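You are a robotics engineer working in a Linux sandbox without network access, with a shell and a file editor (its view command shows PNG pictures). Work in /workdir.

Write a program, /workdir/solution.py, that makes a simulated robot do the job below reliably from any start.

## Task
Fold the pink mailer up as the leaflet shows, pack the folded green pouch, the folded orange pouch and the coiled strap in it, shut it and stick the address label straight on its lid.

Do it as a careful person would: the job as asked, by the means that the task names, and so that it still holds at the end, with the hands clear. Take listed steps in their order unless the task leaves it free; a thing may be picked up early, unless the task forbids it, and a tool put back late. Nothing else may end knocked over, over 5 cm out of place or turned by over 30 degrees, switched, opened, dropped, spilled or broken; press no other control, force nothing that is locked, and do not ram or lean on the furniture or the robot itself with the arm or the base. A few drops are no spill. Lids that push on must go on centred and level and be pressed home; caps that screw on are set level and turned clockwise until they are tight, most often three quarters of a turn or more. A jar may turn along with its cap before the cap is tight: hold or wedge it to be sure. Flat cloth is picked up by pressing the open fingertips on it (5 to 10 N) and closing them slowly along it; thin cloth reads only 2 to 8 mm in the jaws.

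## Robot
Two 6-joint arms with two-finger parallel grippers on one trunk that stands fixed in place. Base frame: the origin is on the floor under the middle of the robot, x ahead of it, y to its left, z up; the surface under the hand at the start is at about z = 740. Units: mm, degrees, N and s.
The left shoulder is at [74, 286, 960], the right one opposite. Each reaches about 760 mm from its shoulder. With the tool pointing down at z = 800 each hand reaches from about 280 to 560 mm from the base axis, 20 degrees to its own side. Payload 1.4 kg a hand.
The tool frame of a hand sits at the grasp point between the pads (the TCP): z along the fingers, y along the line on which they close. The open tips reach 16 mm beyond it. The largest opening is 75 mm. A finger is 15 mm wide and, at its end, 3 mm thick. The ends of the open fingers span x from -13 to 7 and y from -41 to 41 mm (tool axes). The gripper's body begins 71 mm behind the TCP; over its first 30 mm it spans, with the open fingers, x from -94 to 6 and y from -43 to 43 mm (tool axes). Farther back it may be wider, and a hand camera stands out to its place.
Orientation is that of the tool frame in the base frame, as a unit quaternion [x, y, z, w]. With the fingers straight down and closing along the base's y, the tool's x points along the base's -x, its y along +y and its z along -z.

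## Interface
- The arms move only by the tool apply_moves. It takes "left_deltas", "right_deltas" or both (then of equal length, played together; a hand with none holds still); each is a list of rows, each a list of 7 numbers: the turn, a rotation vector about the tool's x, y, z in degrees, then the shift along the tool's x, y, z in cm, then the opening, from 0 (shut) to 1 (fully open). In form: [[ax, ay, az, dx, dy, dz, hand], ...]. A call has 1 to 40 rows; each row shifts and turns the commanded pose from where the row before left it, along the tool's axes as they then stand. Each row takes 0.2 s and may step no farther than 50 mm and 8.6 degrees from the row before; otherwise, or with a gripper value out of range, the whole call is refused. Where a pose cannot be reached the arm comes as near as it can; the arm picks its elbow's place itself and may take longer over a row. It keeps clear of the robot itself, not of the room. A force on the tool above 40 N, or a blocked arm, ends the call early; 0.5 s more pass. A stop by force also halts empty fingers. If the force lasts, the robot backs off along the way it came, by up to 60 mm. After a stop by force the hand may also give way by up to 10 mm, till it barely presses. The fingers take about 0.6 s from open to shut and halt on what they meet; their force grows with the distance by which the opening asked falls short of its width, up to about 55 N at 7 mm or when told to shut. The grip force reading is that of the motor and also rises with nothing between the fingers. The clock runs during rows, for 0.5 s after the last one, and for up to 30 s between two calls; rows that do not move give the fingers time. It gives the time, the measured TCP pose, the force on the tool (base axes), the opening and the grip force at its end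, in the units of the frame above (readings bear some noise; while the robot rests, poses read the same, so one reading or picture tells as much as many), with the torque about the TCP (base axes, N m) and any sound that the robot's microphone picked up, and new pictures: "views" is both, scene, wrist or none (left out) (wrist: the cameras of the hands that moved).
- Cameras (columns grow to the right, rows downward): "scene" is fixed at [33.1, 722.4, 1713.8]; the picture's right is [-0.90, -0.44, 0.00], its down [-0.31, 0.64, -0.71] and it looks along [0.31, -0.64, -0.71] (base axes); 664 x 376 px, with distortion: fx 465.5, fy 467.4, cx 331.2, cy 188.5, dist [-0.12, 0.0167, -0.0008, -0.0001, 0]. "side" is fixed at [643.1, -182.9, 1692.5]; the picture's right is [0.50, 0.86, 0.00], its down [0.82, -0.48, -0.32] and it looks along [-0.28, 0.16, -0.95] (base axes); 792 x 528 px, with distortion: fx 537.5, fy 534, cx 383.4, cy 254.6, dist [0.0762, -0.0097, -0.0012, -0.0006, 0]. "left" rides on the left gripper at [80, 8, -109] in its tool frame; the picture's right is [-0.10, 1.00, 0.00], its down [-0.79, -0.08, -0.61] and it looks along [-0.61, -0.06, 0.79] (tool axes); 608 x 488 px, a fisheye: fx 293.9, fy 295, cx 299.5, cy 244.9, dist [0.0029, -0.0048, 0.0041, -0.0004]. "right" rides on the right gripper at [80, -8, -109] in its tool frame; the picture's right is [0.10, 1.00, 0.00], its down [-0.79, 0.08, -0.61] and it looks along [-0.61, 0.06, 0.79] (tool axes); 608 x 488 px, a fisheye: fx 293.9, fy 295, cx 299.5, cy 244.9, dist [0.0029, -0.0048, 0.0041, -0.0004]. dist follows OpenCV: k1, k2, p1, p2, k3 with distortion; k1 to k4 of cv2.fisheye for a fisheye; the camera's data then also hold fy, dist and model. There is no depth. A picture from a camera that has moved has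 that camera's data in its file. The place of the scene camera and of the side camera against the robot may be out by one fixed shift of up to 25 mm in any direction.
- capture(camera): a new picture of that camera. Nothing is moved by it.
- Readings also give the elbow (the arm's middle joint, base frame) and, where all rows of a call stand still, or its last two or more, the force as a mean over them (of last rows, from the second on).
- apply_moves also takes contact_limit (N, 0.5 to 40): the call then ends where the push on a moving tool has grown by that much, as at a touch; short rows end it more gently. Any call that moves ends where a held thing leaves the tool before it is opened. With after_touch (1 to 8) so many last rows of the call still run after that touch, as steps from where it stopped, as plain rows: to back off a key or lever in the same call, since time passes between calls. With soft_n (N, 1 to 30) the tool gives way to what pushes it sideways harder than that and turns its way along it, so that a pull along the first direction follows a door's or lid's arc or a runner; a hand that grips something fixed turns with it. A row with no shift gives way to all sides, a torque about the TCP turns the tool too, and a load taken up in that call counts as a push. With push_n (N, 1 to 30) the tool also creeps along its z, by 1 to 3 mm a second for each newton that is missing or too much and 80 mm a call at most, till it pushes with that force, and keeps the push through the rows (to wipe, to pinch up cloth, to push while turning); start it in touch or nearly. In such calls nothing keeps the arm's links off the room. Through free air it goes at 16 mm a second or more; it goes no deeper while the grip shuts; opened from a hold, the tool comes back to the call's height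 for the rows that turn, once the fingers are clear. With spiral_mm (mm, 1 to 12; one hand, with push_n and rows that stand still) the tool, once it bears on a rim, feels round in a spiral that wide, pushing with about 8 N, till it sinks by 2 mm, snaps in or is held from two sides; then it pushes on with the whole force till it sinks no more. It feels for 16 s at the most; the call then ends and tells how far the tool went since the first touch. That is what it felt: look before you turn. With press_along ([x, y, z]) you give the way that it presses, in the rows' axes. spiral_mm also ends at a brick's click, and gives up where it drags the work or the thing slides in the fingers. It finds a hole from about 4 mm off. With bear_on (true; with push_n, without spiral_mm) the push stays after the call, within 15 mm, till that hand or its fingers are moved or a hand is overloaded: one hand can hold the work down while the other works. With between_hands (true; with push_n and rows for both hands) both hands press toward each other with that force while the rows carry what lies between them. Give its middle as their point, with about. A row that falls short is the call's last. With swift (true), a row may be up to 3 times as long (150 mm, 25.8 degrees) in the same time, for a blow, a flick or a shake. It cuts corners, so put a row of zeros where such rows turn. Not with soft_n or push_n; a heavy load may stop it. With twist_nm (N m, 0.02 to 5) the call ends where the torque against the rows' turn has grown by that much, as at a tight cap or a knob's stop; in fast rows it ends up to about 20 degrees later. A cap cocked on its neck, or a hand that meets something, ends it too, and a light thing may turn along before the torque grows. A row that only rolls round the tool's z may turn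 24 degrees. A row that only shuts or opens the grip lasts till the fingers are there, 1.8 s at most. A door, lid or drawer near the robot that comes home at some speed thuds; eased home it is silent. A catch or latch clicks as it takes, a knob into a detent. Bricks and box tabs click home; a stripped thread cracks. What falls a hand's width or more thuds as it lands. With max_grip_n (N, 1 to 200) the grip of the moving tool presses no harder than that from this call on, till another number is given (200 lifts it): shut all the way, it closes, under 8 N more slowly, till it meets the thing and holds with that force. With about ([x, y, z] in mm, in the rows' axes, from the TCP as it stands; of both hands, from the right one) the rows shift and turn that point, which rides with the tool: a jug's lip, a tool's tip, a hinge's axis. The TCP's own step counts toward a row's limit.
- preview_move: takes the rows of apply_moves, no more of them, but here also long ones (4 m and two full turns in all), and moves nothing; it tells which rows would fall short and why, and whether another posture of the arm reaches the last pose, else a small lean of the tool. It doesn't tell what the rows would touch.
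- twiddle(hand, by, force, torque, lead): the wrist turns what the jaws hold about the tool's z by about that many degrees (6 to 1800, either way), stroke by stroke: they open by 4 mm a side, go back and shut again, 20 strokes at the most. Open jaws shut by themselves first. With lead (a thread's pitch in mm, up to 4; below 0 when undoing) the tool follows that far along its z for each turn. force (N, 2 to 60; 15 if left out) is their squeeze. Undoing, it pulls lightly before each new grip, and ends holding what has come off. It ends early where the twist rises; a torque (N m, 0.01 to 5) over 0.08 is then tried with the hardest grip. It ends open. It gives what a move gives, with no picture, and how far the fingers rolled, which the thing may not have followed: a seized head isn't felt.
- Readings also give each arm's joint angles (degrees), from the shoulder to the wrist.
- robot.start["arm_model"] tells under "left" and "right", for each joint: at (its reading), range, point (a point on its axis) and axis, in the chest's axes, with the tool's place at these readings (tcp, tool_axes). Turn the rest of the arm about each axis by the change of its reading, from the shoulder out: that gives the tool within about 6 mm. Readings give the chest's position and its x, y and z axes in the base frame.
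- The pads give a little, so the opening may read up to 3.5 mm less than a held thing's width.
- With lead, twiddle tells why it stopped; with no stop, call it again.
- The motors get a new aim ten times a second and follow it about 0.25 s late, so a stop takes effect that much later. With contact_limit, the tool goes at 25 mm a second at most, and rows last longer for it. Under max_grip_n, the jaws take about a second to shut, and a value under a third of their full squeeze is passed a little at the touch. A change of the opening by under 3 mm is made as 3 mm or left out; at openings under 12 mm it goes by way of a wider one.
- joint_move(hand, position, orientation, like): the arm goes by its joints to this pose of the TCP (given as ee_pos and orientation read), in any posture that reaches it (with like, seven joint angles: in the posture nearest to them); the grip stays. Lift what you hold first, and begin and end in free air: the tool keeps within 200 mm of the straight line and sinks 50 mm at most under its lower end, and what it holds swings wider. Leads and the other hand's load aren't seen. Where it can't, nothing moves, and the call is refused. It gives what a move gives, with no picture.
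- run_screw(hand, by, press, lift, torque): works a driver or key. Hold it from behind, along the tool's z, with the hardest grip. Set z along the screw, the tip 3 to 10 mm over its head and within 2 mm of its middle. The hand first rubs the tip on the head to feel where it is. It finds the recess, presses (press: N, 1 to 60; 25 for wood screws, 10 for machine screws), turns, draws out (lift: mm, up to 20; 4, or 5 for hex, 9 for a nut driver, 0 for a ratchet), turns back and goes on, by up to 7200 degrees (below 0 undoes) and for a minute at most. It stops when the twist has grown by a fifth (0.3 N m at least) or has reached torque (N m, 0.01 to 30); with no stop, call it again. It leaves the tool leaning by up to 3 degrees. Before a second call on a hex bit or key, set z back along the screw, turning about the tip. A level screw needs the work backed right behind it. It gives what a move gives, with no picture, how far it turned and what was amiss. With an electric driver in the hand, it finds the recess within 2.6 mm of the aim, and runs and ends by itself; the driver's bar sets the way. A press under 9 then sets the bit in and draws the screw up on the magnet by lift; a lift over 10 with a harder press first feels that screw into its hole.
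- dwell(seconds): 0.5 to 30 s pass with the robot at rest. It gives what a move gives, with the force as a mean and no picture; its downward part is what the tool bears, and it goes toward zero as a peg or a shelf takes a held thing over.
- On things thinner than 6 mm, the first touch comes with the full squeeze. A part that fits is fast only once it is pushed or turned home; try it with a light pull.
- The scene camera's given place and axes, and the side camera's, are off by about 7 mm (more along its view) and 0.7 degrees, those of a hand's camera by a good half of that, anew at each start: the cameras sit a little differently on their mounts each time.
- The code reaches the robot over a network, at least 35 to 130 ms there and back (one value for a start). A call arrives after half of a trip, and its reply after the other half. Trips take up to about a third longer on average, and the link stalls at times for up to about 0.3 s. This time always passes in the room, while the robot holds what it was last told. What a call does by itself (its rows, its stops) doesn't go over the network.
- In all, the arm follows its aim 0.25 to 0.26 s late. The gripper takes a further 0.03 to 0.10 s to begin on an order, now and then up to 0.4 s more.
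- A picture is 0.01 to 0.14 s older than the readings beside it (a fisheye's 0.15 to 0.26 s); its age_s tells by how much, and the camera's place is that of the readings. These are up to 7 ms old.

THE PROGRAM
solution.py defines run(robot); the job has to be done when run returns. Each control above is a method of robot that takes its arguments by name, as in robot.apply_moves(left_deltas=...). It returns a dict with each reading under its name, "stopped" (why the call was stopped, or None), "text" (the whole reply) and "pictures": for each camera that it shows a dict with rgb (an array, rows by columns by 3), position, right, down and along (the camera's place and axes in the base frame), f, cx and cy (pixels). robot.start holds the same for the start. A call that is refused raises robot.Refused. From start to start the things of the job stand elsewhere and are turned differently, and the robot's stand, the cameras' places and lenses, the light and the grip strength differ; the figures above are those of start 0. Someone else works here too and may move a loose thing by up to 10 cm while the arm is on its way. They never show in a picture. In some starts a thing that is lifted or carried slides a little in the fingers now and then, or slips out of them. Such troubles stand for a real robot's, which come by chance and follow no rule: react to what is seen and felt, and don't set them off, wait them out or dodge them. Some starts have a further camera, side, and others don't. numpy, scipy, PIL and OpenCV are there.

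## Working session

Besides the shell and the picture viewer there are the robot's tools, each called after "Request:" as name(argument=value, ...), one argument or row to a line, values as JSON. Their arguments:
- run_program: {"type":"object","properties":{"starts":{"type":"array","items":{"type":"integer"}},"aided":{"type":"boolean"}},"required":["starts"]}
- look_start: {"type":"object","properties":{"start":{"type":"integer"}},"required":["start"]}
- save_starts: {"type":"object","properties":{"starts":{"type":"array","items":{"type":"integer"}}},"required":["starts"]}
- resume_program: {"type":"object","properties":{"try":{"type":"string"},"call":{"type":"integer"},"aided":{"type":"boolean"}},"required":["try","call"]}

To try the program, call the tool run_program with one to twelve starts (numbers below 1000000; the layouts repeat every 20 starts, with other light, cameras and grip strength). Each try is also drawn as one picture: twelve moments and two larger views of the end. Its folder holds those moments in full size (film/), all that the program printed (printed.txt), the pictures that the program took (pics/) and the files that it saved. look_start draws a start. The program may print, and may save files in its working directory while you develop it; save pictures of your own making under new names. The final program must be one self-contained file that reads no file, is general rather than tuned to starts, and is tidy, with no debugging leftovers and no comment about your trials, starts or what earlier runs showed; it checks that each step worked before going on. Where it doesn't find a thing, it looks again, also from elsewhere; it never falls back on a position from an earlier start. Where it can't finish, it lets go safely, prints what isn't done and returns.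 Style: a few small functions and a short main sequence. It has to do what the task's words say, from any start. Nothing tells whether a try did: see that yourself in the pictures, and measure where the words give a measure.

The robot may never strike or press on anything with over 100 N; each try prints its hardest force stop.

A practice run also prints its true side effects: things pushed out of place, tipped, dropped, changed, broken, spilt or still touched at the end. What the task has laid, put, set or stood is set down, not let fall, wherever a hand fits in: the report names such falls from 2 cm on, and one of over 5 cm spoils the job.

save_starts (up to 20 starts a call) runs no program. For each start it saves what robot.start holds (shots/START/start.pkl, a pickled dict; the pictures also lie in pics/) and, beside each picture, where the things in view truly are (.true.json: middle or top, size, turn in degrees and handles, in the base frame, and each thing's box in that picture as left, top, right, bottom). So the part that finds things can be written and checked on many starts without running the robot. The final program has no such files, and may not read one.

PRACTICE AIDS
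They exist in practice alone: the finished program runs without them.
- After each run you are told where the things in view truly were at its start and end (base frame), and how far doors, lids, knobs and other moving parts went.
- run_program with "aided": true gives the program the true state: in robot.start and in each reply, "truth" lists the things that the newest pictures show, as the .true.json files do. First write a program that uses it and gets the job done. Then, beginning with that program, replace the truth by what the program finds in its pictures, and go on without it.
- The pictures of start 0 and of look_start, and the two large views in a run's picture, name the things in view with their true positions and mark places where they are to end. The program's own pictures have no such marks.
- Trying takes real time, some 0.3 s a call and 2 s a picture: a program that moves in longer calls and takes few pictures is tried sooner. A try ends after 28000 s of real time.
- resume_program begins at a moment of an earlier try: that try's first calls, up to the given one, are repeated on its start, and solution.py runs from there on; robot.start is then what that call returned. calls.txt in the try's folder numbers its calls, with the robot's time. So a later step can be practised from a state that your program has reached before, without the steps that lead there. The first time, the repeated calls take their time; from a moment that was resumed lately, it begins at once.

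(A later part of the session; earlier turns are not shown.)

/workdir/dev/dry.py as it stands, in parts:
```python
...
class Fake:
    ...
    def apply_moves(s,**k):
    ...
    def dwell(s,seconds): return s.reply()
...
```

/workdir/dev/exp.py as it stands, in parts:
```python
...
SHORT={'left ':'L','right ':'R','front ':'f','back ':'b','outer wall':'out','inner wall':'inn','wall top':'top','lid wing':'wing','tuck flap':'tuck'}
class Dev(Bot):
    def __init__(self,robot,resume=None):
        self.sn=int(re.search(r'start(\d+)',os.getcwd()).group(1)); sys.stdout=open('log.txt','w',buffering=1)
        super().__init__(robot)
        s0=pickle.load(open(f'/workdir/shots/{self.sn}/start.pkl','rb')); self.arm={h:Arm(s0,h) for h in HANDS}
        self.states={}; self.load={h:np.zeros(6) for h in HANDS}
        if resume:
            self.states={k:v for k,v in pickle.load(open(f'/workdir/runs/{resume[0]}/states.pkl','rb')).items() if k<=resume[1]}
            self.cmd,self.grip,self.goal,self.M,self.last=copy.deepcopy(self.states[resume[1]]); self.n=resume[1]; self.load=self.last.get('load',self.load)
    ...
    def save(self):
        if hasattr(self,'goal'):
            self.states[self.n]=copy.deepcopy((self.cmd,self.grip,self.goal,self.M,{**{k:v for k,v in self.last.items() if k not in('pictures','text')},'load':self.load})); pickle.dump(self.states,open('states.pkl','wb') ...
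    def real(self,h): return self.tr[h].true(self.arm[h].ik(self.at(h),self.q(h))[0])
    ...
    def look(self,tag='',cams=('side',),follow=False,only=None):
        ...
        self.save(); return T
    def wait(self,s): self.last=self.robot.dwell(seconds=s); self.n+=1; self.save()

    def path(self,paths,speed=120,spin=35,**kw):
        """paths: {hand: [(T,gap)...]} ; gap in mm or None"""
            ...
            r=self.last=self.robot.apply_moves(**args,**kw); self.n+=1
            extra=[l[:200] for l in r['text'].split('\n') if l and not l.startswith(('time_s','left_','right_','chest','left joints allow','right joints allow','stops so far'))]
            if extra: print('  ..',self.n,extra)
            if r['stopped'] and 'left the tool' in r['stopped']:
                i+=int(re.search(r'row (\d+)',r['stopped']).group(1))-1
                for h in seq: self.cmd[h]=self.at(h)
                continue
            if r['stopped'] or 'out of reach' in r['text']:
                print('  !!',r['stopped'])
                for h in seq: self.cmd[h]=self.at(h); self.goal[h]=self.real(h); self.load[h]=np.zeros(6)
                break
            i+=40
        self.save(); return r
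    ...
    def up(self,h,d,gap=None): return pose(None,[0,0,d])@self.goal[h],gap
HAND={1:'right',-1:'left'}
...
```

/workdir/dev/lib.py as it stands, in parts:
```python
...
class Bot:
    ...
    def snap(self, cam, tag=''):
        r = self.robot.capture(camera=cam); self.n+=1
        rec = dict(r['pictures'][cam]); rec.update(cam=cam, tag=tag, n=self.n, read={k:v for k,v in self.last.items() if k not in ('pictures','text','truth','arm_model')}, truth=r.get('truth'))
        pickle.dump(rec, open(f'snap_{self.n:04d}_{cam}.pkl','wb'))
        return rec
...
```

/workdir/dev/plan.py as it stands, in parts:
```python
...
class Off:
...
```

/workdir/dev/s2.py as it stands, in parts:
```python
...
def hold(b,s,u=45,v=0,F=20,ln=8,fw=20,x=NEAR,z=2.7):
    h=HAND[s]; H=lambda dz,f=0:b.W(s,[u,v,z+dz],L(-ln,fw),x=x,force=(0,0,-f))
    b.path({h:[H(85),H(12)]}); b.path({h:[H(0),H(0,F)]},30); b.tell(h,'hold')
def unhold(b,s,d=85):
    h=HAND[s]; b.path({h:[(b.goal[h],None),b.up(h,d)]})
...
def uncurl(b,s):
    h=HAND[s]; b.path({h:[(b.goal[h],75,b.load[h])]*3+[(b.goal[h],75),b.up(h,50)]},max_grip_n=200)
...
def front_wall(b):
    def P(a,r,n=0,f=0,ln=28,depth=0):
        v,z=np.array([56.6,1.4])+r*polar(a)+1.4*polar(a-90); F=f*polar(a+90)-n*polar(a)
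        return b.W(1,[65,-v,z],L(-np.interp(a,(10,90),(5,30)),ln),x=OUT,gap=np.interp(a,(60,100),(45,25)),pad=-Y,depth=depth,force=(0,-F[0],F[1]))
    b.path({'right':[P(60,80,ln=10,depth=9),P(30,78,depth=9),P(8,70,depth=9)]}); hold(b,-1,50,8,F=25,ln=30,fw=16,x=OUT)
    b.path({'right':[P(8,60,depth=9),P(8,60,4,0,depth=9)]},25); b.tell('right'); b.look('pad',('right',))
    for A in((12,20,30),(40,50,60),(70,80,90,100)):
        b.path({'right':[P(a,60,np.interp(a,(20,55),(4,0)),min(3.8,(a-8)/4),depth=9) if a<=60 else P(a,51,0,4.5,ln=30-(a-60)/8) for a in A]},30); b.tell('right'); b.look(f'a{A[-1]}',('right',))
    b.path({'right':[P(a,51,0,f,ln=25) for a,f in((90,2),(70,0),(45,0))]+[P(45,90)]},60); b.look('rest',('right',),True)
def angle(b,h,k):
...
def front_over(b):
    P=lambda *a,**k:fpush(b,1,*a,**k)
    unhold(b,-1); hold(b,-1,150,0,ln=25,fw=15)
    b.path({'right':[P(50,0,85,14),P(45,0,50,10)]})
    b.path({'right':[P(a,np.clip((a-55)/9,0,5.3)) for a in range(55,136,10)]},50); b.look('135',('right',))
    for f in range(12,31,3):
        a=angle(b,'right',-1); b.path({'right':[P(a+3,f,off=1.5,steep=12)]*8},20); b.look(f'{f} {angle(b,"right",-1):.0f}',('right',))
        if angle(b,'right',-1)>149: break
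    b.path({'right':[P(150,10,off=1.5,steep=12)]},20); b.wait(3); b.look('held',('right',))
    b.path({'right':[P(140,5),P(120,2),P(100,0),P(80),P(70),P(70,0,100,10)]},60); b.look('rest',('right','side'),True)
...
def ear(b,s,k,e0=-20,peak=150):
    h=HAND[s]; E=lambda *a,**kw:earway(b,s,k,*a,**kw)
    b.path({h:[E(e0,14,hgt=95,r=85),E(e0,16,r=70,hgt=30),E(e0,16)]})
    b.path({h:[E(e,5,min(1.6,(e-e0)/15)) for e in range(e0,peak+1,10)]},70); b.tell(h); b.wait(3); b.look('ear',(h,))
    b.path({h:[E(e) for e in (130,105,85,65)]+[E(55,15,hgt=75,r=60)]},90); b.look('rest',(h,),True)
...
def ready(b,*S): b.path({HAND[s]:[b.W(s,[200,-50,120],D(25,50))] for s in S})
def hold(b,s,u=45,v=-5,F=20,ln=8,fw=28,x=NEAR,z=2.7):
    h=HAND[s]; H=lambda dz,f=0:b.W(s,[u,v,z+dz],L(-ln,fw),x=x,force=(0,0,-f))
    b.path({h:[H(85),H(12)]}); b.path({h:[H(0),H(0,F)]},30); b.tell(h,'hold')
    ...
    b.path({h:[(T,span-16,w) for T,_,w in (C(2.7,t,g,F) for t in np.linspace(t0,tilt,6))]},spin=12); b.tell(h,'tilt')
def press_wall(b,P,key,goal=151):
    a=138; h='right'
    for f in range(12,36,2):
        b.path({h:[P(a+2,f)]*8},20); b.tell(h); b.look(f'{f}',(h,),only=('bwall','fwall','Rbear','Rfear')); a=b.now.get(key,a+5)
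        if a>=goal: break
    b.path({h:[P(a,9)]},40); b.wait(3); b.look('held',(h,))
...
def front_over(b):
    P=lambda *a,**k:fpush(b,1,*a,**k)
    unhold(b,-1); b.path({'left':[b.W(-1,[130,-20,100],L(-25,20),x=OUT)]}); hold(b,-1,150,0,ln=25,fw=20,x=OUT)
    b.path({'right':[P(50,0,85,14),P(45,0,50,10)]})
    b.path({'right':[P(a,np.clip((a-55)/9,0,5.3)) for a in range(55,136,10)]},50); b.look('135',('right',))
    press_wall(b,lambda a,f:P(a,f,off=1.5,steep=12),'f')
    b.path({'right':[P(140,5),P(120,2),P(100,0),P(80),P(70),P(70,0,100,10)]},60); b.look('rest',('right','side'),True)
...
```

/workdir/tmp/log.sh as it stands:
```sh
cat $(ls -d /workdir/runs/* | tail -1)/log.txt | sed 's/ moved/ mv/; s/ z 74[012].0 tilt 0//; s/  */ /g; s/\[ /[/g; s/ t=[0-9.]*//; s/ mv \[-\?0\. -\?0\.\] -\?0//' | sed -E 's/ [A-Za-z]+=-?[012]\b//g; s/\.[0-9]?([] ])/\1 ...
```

```bash
cd /workdir && sh tmp/log.sh
```

```text
[13] shut r tip [191 1 -2 ] err [5 1 -2] [0 -2 -0] F [-0 2 23] gap 72.2
[14] tilt r tip [180 1 15] err [0 1 -7] [0 0 -0] F [0 -1 19] gap 55.1
[16] curl mv [-2 0] 0 | Rinn=5
[19] rest mv [-2 0] 0 | Rinn=5
[22] shut l tip [-190 -0 -0] err [-5 -0 -1] [0 1 -0] F [0 0 25] gap 72.2
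[23] tilt l tip [-180 -1 18] err [-0 -1 -4] [-0 -0 0] F [-1 0 21] gap 63.3
[25] curl mv [-2 1] 0 | Linn=30 Ltop=11 Rinn=5
[28] rest mv [-2 0] 0 | Linn=12 Rinn=5
[32] shut l tip [-110 84 -1] err [-0 4 -1] [1 0 0] F [-0 0 25] gap 65.9
[33] tilt l tip [-109 82 3] err [0 1 -1] [0 0 0 ] F [0 1 24] gap 64.0
[34] curl mv [0 2] 0 | bwall=7 Lbear=6 Linn=12
[35] r tip [66 258 11] err [10 3 -0] [-0 -0 -1] F [2 -3 1] gap 0.0
[37] under mv [-2 -1] 2 z 743 tilt 1 | bwall=3 Linn=12
[39] hold l tip [-54 -37 2] err [-4 -2 -0] [0 0 -0 ] F [-0 0 23] gap 0.0
[40] r tip [53 102 184] err [5 7 -4] [0 -0 -1] F [0 4 0] gap 0.0
[41] up mv [-5 3] 5 | bwall=74 Linn=12 lid=11
[45] low mv [-5 3] 5 | bwall=35
[47] hold l tip [-156 -16 -0] err [-4 -1 -3 ] [0 1 -0] F [-1 -0 21] gap 0.0
[48] r tip [10 -35 96] err [0 -3 -0] [-1 -0 0] F [0 -1 2 ] gap 0.0
[49] over | bwall=132 Linn=12 lid=8
[50] r tip [9 14 39] err [-0 -8 4 ] [-2 0 -0 ] F [1 -0 5] gap 0.0
[51] slid mv [1 -0] 0 | bwall=139 Lbear=-5 Linn=12 Rbear=-5
[52] r tip [9 8 33] err [-0 -12 -0] [-2 -0 -0] F [-0 5 9] gap 0.0
[53] 12 mv [1 -0] 0 | bwall=145 Rbear=-18
[54] r tip [10 6 29] err [-0 -11 0] [-2 0 -0] F [-0 4 12] gap 0.0
[55] 14 mv [1 -0] 0 | bwall=149 Rbear=-29
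[56] r tip [10 3 25] err [0 -12 -1 ] [-3 -0 -0 ] F [-1 4 15] gap 0.0
[57] 16 mv [1 -0] 0 | bwall=152 Rbear=-40
[60] held mv [1 -0] 0 | bwall=156 Lbear=-56 Linn=12 Rbear=-56
[63] rest mv [1 -0] 0 | Lbear=-27 Linn=12 Rbear=-27 Rinn=5
[70] shoved mv [-12 -4] 1 | bwall=82 Lbear=-27 Rbear=-27
[75] shut r tip [55 -86 -2] err [0 -6 -3] [-1 0 0] F [-0 -0 23] gap 69.9
[76] tilt r tip [55 -82 7] err [0 -2 -4] [0 -0 0] F [-0 -2 21] gap 68.5
[77] curl mv [-0 -1] -1 | bwall=82 fwall=20 Linn=12
 . 79 ["right hand out of reach, approached as far as the arm can: row 1 (row 1: the arm can't take that pose from this posture; short by 0 mm and 5 degrees)"]
 !! None
[80] rest mv [1 2] 0 | bwall=82 fwall=6 Linn=12
 . 81 ["right hand out of reach, approached as far as the arm can: row 10 (row 10: the arm would meet the robot's body; short by 10 mm and 2 degrees)"]
 !! None
[83] hold l tip [-58 1 -4] err [-8 -7 -7 ] [-0 1 0] F [-0 -1 26] gap 0.0
[84] r tip [59 -85 10] err [-4 6 -0] [0 0 0] F [0 -11 28] gap 44.4
[85] pad mv [0 1] -1 | bwall=82 Lbear=-27 Linn=12
[86] r tip [61 -82 11] err [-2 2 -21] [-4 2 -1] F [0 -5 12] gap 44.8
[87] a30 mv [0 1] -1 | bwall=82 Lbear=-27 Linn=12
[88] r tip [68 -57 19] err [5 6 -36] [-4 1 -2 ] F [-1 0 -0] gap 44.8
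[89] a60 mv [0 1] -1 | bwall=82 fwall=4 Lbear=-27
[90] r tip [75 -26 15] err [10 11 -41] [-3 0 -2] F [0 -0 0] gap 24.1
[91] a100 mv [0 1] -1 | bwall=82 fwall=4 Lbear=-27 Rbear=-27
[93] rest mv [0 1] -1 | bwall=82 fwall=4 Lbear=-27 Linn=12
[97] hold l tip [-152 -5 -0] err [-2 -5 -3] [-0 0 -0] F [-0 -1 24] gap 0.0
[100] 135 mv [-1 15] 4 | fwall=4 Lbear=-27 Linn=12
 . 101 ['stopped in row 3 (right hand): the force on the tool passed its limit at 41 N (the readings are from after the stop); the commanded pose is now the measured one'
 !! stopped in row 3 (right hand): the force on the tool passed its limit at 41 N (the readings are from after the stop); the commanded pose is now the measured one
[101] r tip [55 -109 -0 ] err [0 0 0] [0 0 0] F [-2 0 4] gap 0.0
[102] 12 mv [-1 18] 4 | bwall=82 fwall=4
[103] r tip [-12 -40 68 ] err [-42 63 62] [17 9 -2] F [-0 0 0 ] gap 0.0
[104] 14 mv [-4 33] 9 | bwall=82 fwall=6
[105] r tip [-16 -33 80] err [-46 71 73] [19 10 -3 ] F [-0 0 -1] gap 0.0
[106] 16 mv [-4 33] 9 | bwall=82 fwall=6
[107] r tip [-21 -27 90] err [-51 77 83] [20 12 -3] F [-0 0 -0] gap 0.0
[108] 18 mv [-4 33] 9 | bwall=82 fwall=6
[109] r tip [-26 -20 103] err [-56 83 96] [23 13 -4] F [-0 0 -0] gap 0.0
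[110] 20 mv [-4 33] 9 | bwall=82 fwall=6
[111] r tip [-28 -14 115 ] err [-58 89 108] [25 14 -4] F [-0 0 -1 ] gap 0.0
[112] 22 mv [-4 33] 9 | bwall=82 fwall=6
[113] r tip [-31 -8 126 ] err [-61 96 119] [27 16 -5] F [0 -0 -1] gap 0.0
[114] 24 mv [-4 33] 9 | bwall=82 fwall=6
[115] r tip [-33 -3 139] err [-63 101 132] [28 17 -6] F [-0 0 0 ] gap 0.0
[116] 26 mv [-4 33] 9 | bwall=82 fwall=6
[117] r tip [-37 2 153] err [-67 106 146] [31 19 -7] F [-0 -0 -0] gap 0.0
[118] 28 mv [-4 33] 9 | bwall=82 fwall=6
[119] r tip [-36 7 163] err [-66 111 157] [32 20 -8] F [-0 0 -0] gap 0.0
[120] 30 mv [-4 33] 9 | bwall=82 fwall=6
[121] r tip [-39 13 180] err [-69 117 174 ] [35 21 -9] F [0 0 -0] gap 0.0
[122] 32 mv [-4 33] 9 | bwall=82 fwall=6
[123] r tip [-38 17 191] err [-68 121 184] [36 22 -10] F [-1 -0 0] gap 0.0
[124] 34 mv [-4 33] 9 | bwall=82 fwall=6
[127] held mv [-4 33] 9 | bwall=82 fwall=6 Lbear=-27 Linn=12
[130] rest mv [-4 33] 9 | bwall=82 fwall=6 Lbear=-27 Linn=12
[134] hold l tip [-60 3 11] err [-15 8 8] [3 3 -1] F [-0 -1 -0] gap 0.0
[136] r tip [56 55 42] err [-5 19 19] [5 1 0] F [1 -1 1] gap 0.0
[138] ear mv [-97 -15] -13 | bwall=82 fwall=6 Lbear=-27 Rbear=-21 Rinn=5
[140] rest mv [-98 -12] -15 | bwall=81 fwall=6 Lbear=-27 Rbear=-21 Rinn=5
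 . 142 ['right hand out of reach, approached as far as the arm can: row 15 (row 15: the arm would meet the other arm; short by 9 mm and 1 degrees)']
 !! None
[142] r tip [77 -11 33] err [0 0 0] [0 0 0] F [2 -3 1] gap 0.0
[144] ear | bwall=81 fwall=6 Lbear=-27 Rbear=-21 Rinn=5
[146] rest | bwall=81 fwall=6 Lbear=-27 Rbear=-21 Rinn=5
```

```bash
cd /workdir && python - <<'E'
import sys; sys.path.insert(0,'dev')
from plan import *
o=Off()
for r,ks in(('050_start1',(75,76,78,79)),('049_start1',(68,70,71))):
  S=pickle.load(open(f'runs/{r}/states.pkl','rb'))
  for k in ks:
    cmd,grip,goal,M,last=S[k]; q=np.array(last['right_joint angles'])[J]; print(r,k,q,o.arm['right'].ik(cmd['right'],q),M[:2,3])
print(o.arm['right'].range.T)
E
```

```text
050_start1 75 [ 52.2  39.2 105.4  31.1  92.5 -37.6] (array([ 52.2,  44.9, 108.6,  29.8,  89. , -37.2]), np.float64(58.23903939145845)) [398.  12.]
050_start1 76 [ 46.5  49.   86.3  53.4  81.4 -44.6] (array([ 46. ,  55. ,  89. ,  48.4,  78.5, -46.2]), np.float64(39.59050993745848)) [398.  12.]
050_start1 78 [ 46.5  49.   86.2  53.4  81.4 -44.6] (array([ 46. ,  55. ,  89. ,  48.4,  78.5, -46.2]), np.float64(39.59106449961865)) [398.  12.]
050_start1 79 [ 46.7  48.7  85.7  55.5  81.6 -44.5] (array([ 46.6,  48.8,  85.5,  55.7,  81.6, -44.5]), np.float64(32.29187353779411)) [398.  12.]
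049_start1 68 [ 48.8  46.2  91.4  51.7  82.6 -50.6] (array([ 48. ,  52.2,  93.8,  47.2,  79.2, -52.2]), np.float64(40.79383618064483)) [375.  16.]
049_start1 70 [ 48.7  46.3  91.4  51.7  82.6 -50.6] (array([ 48. ,  52.2,  93.8,  47.2,  79.2, -52.2]), np.float64(40.79284476749734)) [375.  16.]
049_start1 71 [ 47.9  41.   87.4  61.3  82.  -51.2] (array([ 47.9,  40.5,  87.6,  61.2,  82.1, -51. ]), np.float64(26.818643417915958)) [375.  16.]
[[-148.  -88.    2.  -88.    2. -118.]
 [ 173.  118.  175.   88.  178.  118.]]
```

```bash
cd /workdir
python - <<'E'
s=open('dev/exp.py').read()
s=s.replace("""                print('  !!',r['stopped'])
                for h in seq: self.cmd[h]=self.at(h); self.goal[h]=self.real(h); self.load[h]=np.zeros(6)
                break
            i+=40""","""                print('  !!',r['stopped']); self.snap('scene'); raise Halt
            i+=40""")
s=s.replace("class Dev(Bot):","class Halt(Exception): pass\nclass Dev(Bot):")
s=s.replace("def wait(self,s): self.last=self.robot.dwell(seconds=s); self.n+=1; self.save()","def wait(self,s): self.last=self.robot.apply_moves(right_deltas=[[0]*6+[self.grip['right']]]*int(s*5)); self.n+=1; self.save()\n    def need(self,k,lo,hi=999):\n        if not lo<=self.now.get(k,lo)<=hi: print('  !! need',k,self.now[k]); raise Halt")
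open('dev/exp.py','w').write(s)
s=open('dev/s2.py').read()
s=s.replace("b.look(f'a{A[-1]}',('right',))\n","b.look(f'a{A[-1]}',('right',)); b.need('f',A[-1]-20)\n").replace("b.look('135',('right',))\n    press","b.look('135',('right',)); b.need('f',120)\n    press")
s=s.replace("def press_wall(b,P,key,goal=151)","def press_wall(b,P,key,goal=149)")
open('dev/s2.py','w').write(s)
E
cat > solution.py <<'E'
import sys; sys.path.insert(0,'/workdir/dev')
from s2 import *
def run(robot):
    b=Dev(robot,('050_start1',77)); A=b.ang; A.update(back=85,Lbear=-27,Rbear=-27)
    b.wait(3); uncurl(b,1); b.look('rest',('right',),True)
    front_wall(b); front_over(b); A.update(front=88,Lfear=-18,Rfear=-18)
    unhold(b,-1); ready(b,1,-1); hold(b,-1)
    ear(b,1,1,-30); A.update(Rbear=88); ear(b,1,-1); A.update(Rfear=88)
    unhold(b,-1); ready(b,1,-1); hold(b,1)
    ear(b,-1,1,-30); A.update(Lbear=88); ear(b,-1,-1); A.update(Lfear=88); ready(b,-1)
E
python dev/dry.py 1
```

```text
dry done 145   HIT 116 rows 9 l:front/body+9@1 l:Lfear/body+10@1
   HIT 118 rows 19 r:Rwing/body+8@10
   HIT 124 rows 18 r:Rfear/fin-1+1@1
   HIT 129 rows 11 l:front/body+9@1 l:Lfear/body+10@1
   HIT 132 rows 9 r:front/body+9@1 r:Rfear/body+3@1
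   HIT 134 rows 19 l:Lwing/body+8@10
   HIT 140 rows 18 l:Lfear/fin+1+1@1
```

Request:
resume_program(
  try="050_start1",
  call=77,
  aided=true,
)

```text
start 1: the program crashed; ended at 177 s after 3 calls; force stops 0; side effects: post box is still touched; picture: runs/051_start1/film.png
truly, at the start (base frame, mm): pink mailer middle [390.0, 30.0, 741.0], turned -79.0 degrees; folded green pouch middle [590.0, -368.0, 749.0], turned -75.0 degrees; pink mailer inside top [394.0, 31.0, 743.0], turned -79.0 degrees; folded orange pouch middle [447.0, -394.0, 749.0], turned 95.0 degrees; coiled strap middle [584.0, -140.0, 749.0], turned -96.0 degrees; address label middle [617.0, 230.0, 815.0], turned -74.0 degrees; pink mailer left inner wall middle [353.0, 220.0, 741.0], turned to 0.0 degrees (shut 90.0, open 0.0); pink mailer left wall top middle [359.0, 188.0, 741.0], turned to 0.0 degrees (shut 90.0, open 0.0); pink mailer left outer wall middle [366.0, 154.0, 741.0], turned to -0.0 degrees (shut 90.0, open 0.0); pink mailer left front ear middle [283.0, 129.0, 741.0], turned to -0.0 degrees (shut 90.0, open 0.0); pink mailer left back ear middle [452.0, 162.0, 741.0], turned to 0.0 degrees (shut 90.0, open 0.0); pink mailer left lid wing middle [539.0, 168.0, 741.0], turned to 0.0 degrees (shut 90.0, open 0.0)
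truly, at the end (base frame, mm): pink mailer middle [400.0, 11.0, 741.0], turned -89.0 degrees; folded green pouch middle [590.0, -368.0, 749.0], turned -75.0 degrees; pink mailer inside top [404.0, 11.0, 743.0], turned -89.0 degrees; folded orange pouch middle [447.0, -394.0, 749.0], turned 95.0 degrees; coiled strap middle [484.0, -491.0, 749.0], turned -134.0 degrees; address label middle [617.0, 230.0, 815.0], turned -74.0 degrees; pink mailer front wall middle [313.0, 10.0, 745.0], turned to 6.0 degrees (shut 90.0, open 0.0); pink mailer right front ear middle [316.0, -108.0, 745.0], turned to 0.1 degrees (shut 90.0, open 0.0); pink mailer right outer wall middle [402.0, -115.0, 742.0], turned to 0.0 degrees (shut 90.0, open 0.0); pink mailer left inner wall middle [397.0, 204.0, 748.0], turned to 11.9 degrees (shut 90.0, open 0.0); pink mailer left lid wing middle [470.0, 119.0, 857.0], turned to 0.0 degrees (shut 90.0, open 0.0); pink mailer right wall top middle [402.0, -149.0, 742.0], turned to -0.1 degrees (shut 90.0, open 0.0); pink mailer left wall top middle [397.0, 172.0, 742.0], turned to 0.9 degrees (shut 90.0, open 0.0); pink mailer left outer wall middle [398.0, 138.0, 742.0], turned to 0.0 degrees (shut 90.0, open 0.0); pink mailer left front ear middle [312.0, 127.0, 745.0], turned to 1.2 degrees (shut 90.0, open 0.0); pink mailer back wall middle [460.0, 12.0, 772.0], turned to 82.1 degrees (shut 90.0, open 0.0)
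truly, parts that move: pink mailer left inner wall turns from 90 (shut) to 0 (open) degrees: 0 at the start, 0 to 30.5 on the way, 11.9 at the end; pink mailer left wall top turns from 90 (shut) to 0 (open) degrees: 0 at the start, 0 to 11.5 on the way, 0.9 at the end; pink mailer left outer wall turns from 90 (shut) to 0 (open) degrees: -0 at the start, -0.1 to 0.7 on the way, 0 at the end; pink mailer left front ear turns from 90 (shut) to 0 (open) degrees: -0 at the start, -0 to 1.4 on the way, 1.2 at the end; pink mailer left back ear turns from 90 (shut) to 0 (open) degrees: 0 at the start, -56.2 to 6.6 on the way, -27.3 at the end; pink mailer left lid wing turns from 90 (shut) to 0 (open) degrees: 0 at the start, 0 to 0 on the way, 0 at the end; pink mailer right back ear turns from 90 (shut) to 0 (open) degrees: 0.2 at the start, -56.2 to 0.2 on the way, -27.3 at the end; pink mailer right wall top turns from 90 (shut) to 0 (open) degrees: 0 at the start, -0.4 to 0.2 on the way, -0.1 at the end
Traceback (most recent call last):
  File "solution.py", line 5, in run
    b.wait(3); uncurl(b,1); b.look('rest',('right',),True)
               ~~~~~~^^^^^
  File "/workdir/dev/s2.py", line 17, in uncurl
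    h=HAND[s]; b.path({h:[(b.goal[h],75,b.load[h])]*3+[(b.goal[h],75),b.up(h,50)]},max_grip_n=200)
               ~~~~~~^^^^^^^^^^^^^^^^^^^^^^^^^^^^^^^^^^^^^^^^^^^^^^^^^^^^^^^^^^^^^^^^^^^^^^^^^^^^^
  File "/workdir/dev/exp.py", line 110, in path
    print('  !!',r['stopped']); self.snap('scene'); raise Halt
                                                    ^^^^^^^^^^
exp.Halt
```

```bash
cd /workdir && sh tmp/log.sh
```

```text
 . 79 ["right hand out of reach, approached as far as the arm can: row 1 (row 1: the arm can't take that pose from this posture; short by 0 mm and 5 degrees)"]
 !! None
```

```bash
cd /workdir; cat >> dev/s2.py <<'E'
def uncurl(b,s):
    h=HAND[s]; b.path({h:[(b.goal[h],75,b.load[h]*.8),(b.goal[h],75),b.up(h,50)]},max_grip_n=200)
E
```

```text
(no output)
```

Request:
resume_program(
  try="050_start1",
  call=77,
  aided=true,
)

```text
start 1: the program crashed; ended at 208 s after 23 calls; force stops 0; side effects: post box left roll is still touched; post box front is still touched; picture: runs/052_start1/film.png
truly, at the start (base frame, mm): pink mailer middle [390.0, 30.0, 741.0], turned -79.0 degrees; folded green pouch middle [590.0, -368.0, 749.0], turned -75.0 degrees; pink mailer inside top [394.0, 31.0, 743.0], turned -79.0 degrees; folded orange pouch middle [447.0, -394.0, 749.0], turned 95.0 degrees; coiled strap middle [584.0, -140.0, 749.0], turned -96.0 degrees; address label middle [617.0, 230.0, 815.0], turned -74.0 degrees; pink mailer left inner wall middle [353.0, 220.0, 741.0], turned to 0.0 degrees (shut 90.0, open 0.0); pink mailer left wall top middle [359.0, 188.0, 741.0], turned to 0.0 degrees (shut 90.0, open 0.0); pink mailer left outer wall middle [366.0, 154.0, 741.0], turned to -0.0 degrees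 (shut 90.0, open 0.0); pink mailer left front ear middle [283.0, 129.0, 741.0], turned to -0.0 degrees (shut 90.0, open 0.0); pink mailer left back ear middle [452.0, 162.0, 741.0], turned to 0.0 degrees (shut 90.0, open 0.0); pink mailer left lid wing middle [539.0, 168.0, 741.0], turned to 0.0 degrees (shut 90.0, open 0.0)
truly, at the end (base frame, mm): pink mailer middle [438.0, 14.0, 741.0], turned -75.0 degrees; folded green pouch middle [590.0, -368.0, 749.0], turned -75.0 degrees; pink mailer inside top [441.0, 15.0, 743.0], turned -75.0 degrees; folded orange pouch middle [447.0, -394.0, 749.0], turned 95.0 degrees; coiled strap middle [484.0, -491.0, 749.0], turned -134.0 degrees; address label middle [617.0, 230.0, 815.0], turned -74.0 degrees; pink mailer left wall top middle [396.0, 169.0, 741.0], turned to 0.2 degrees (shut 90.0, open 0.0); pink mailer left inner wall middle [388.0, 201.0, 748.0], turned to 11.9 degrees (shut 90.0, open 0.0); pink mailer front wall middle [378.0, -2.0, 771.0], turned to 80.2 degrees (shut 90.0, open 0.0); pink mailer left outer wall middle [405.0, 136.0, 741.0], turned to -0.0 degrees (shut 90.0, open 0.0); pink mailer left front ear middle [348.0, 112.0, 770.0], turned to 1.2 degrees (shut 90.0, open 0.0); pink mailer right front ear middle [409.0, -115.0, 770.0], turned to 0.1 degrees (shut 90.0, open 0.0); pink mailer left back ear middle [477.0, 143.0, 769.0], turned to -27.3 degrees (shut 90.0, open 0.0); pink mailer right outer wall middle [470.0, -108.0, 742.0], turned to 0.0 degrees (shut 90.0, open 0.0); pink mailer left lid wing middle [479.0, 136.0, 857.0], turned to 0.0 degrees (shut 90.0, open 0.0); pink mailer back wall middle [496.0, 30.0, 772.0], turned to 82.3 degrees (shut 90.0, open 0.0)
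truly, parts that move: pink mailer left inner wall turns from 90 (shut) to 0 (open) degrees: 0 at the start, 0 to 11.9 on the way, 11.9 at the end; pink mailer left wall top turns from 90 (shut) to 0 (open) degrees: 0 at the start, 0 to 0.9 on the way, 0.2 at the end; pink mailer left outer wall turns from 90 (shut) to 0 (open) degrees: -0 at the start, -0 to -0 on the way, -0 at the end; pink mailer left front ear turns from 90 (shut) to 0 (open) degrees: -0 at the start, -0 to 1.2 on the way, 1.2 at the end; pink mailer left back ear turns from 90 (shut) to 0 (open) degrees: 0 at the start, -27.3 to 0 on the way, -27.3 at the end; pink mailer left lid wing turns from 90 (shut) to 0 (open) degrees: 0 at the start, 0 to 0 on the way, 0 at the end; pink mailer right front ear turns from 90 (shut) to 0 (open) degrees: 0.1 at the start, 0.1 to 0.1 on the way, 0.1 at the end; pink mailer front wall turns from 90 (shut) to 0 (open) degrees: 20.5 at the start, 6.6 to 86.2 on the way, 80.2 at the end
Traceback (most recent call last):
  File "solution.py", line 6, in run
    front_wall(b); front_over(b); A.update(front=88,Lfear=-18,Rfear=-18)
                   ~~~~~~~~~~^^^
  File "/workdir/dev/s2.py", line 162, in front_over
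    b.path({'right':[P(a,np.clip((a-55)/9,0,5.3)) for a in range(55,136,10)]},50); b.look('135',('right',)); b.need('f',120)
                                                                                                             ~~~~~~^^^^^^^^^
  File "/workdir/dev/exp.py", line 76, in need
    if not lo<=self.now.get(k,lo)<=hi: print('  !! need',k,self.now[k]); raise Halt
                                                                         ^^^^^^^^^^
exp.Halt
```

```bash
cd /workdir && sh tmp/log.sh
```

```text
[80] rest mv [0 1] 0 | bwall=82 fwall=7 Linn=12
[83] hold l tip [-59 0 -4 ] err [-9 -7 -6] [-0 1 0] F [-0 -0 26] gap 0.0
[84] r tip [65 -92 12] err [1 -0 1] [0 -0 0] F [1 -3 -0] gap 45.9
[85] pad | bwall=82 fwall=7 Lbear=-27 Linn=12
[86] r tip [68 -82 32] err [4 3 -0] [0 -1 -0] F [-1 -2 -3] gap 45.9
[87] a30 mv [1 2] 1 | bwall=82 fwall=26 Lbear=-27 Linn=12
[88] r tip [68 -66 50] err [6 -2 -5] [-0 -1 -0] F [0 -2 -3] gap 45.9
[89] a60 mv [1 3 ] 1 | bwall=82 fwall=48 Lbear=-27 Linn=12
[90] r tip [68 -35 57 ] err [3 2 -0] [0 -0 -1] F [3 -5 -0] gap 24.8
[91] a100 mv [2 8 ] 4 | bwall=82 fwall=86 Lbear=-27
[93] rest mv [2 8 ] 4 | bwall=82 fwall=42 Lbear=-27 Linn=12
[97] hold l tip [-156 -7 -1] err [-6 -7 -4] [-1 0 -0] F [-0 -4 24] gap 0.0
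[100] 135 mv [-1 31] 10 | bwall=82 fwall=80 Lbear=-27 Linn=12
 !! need f 80.2
```

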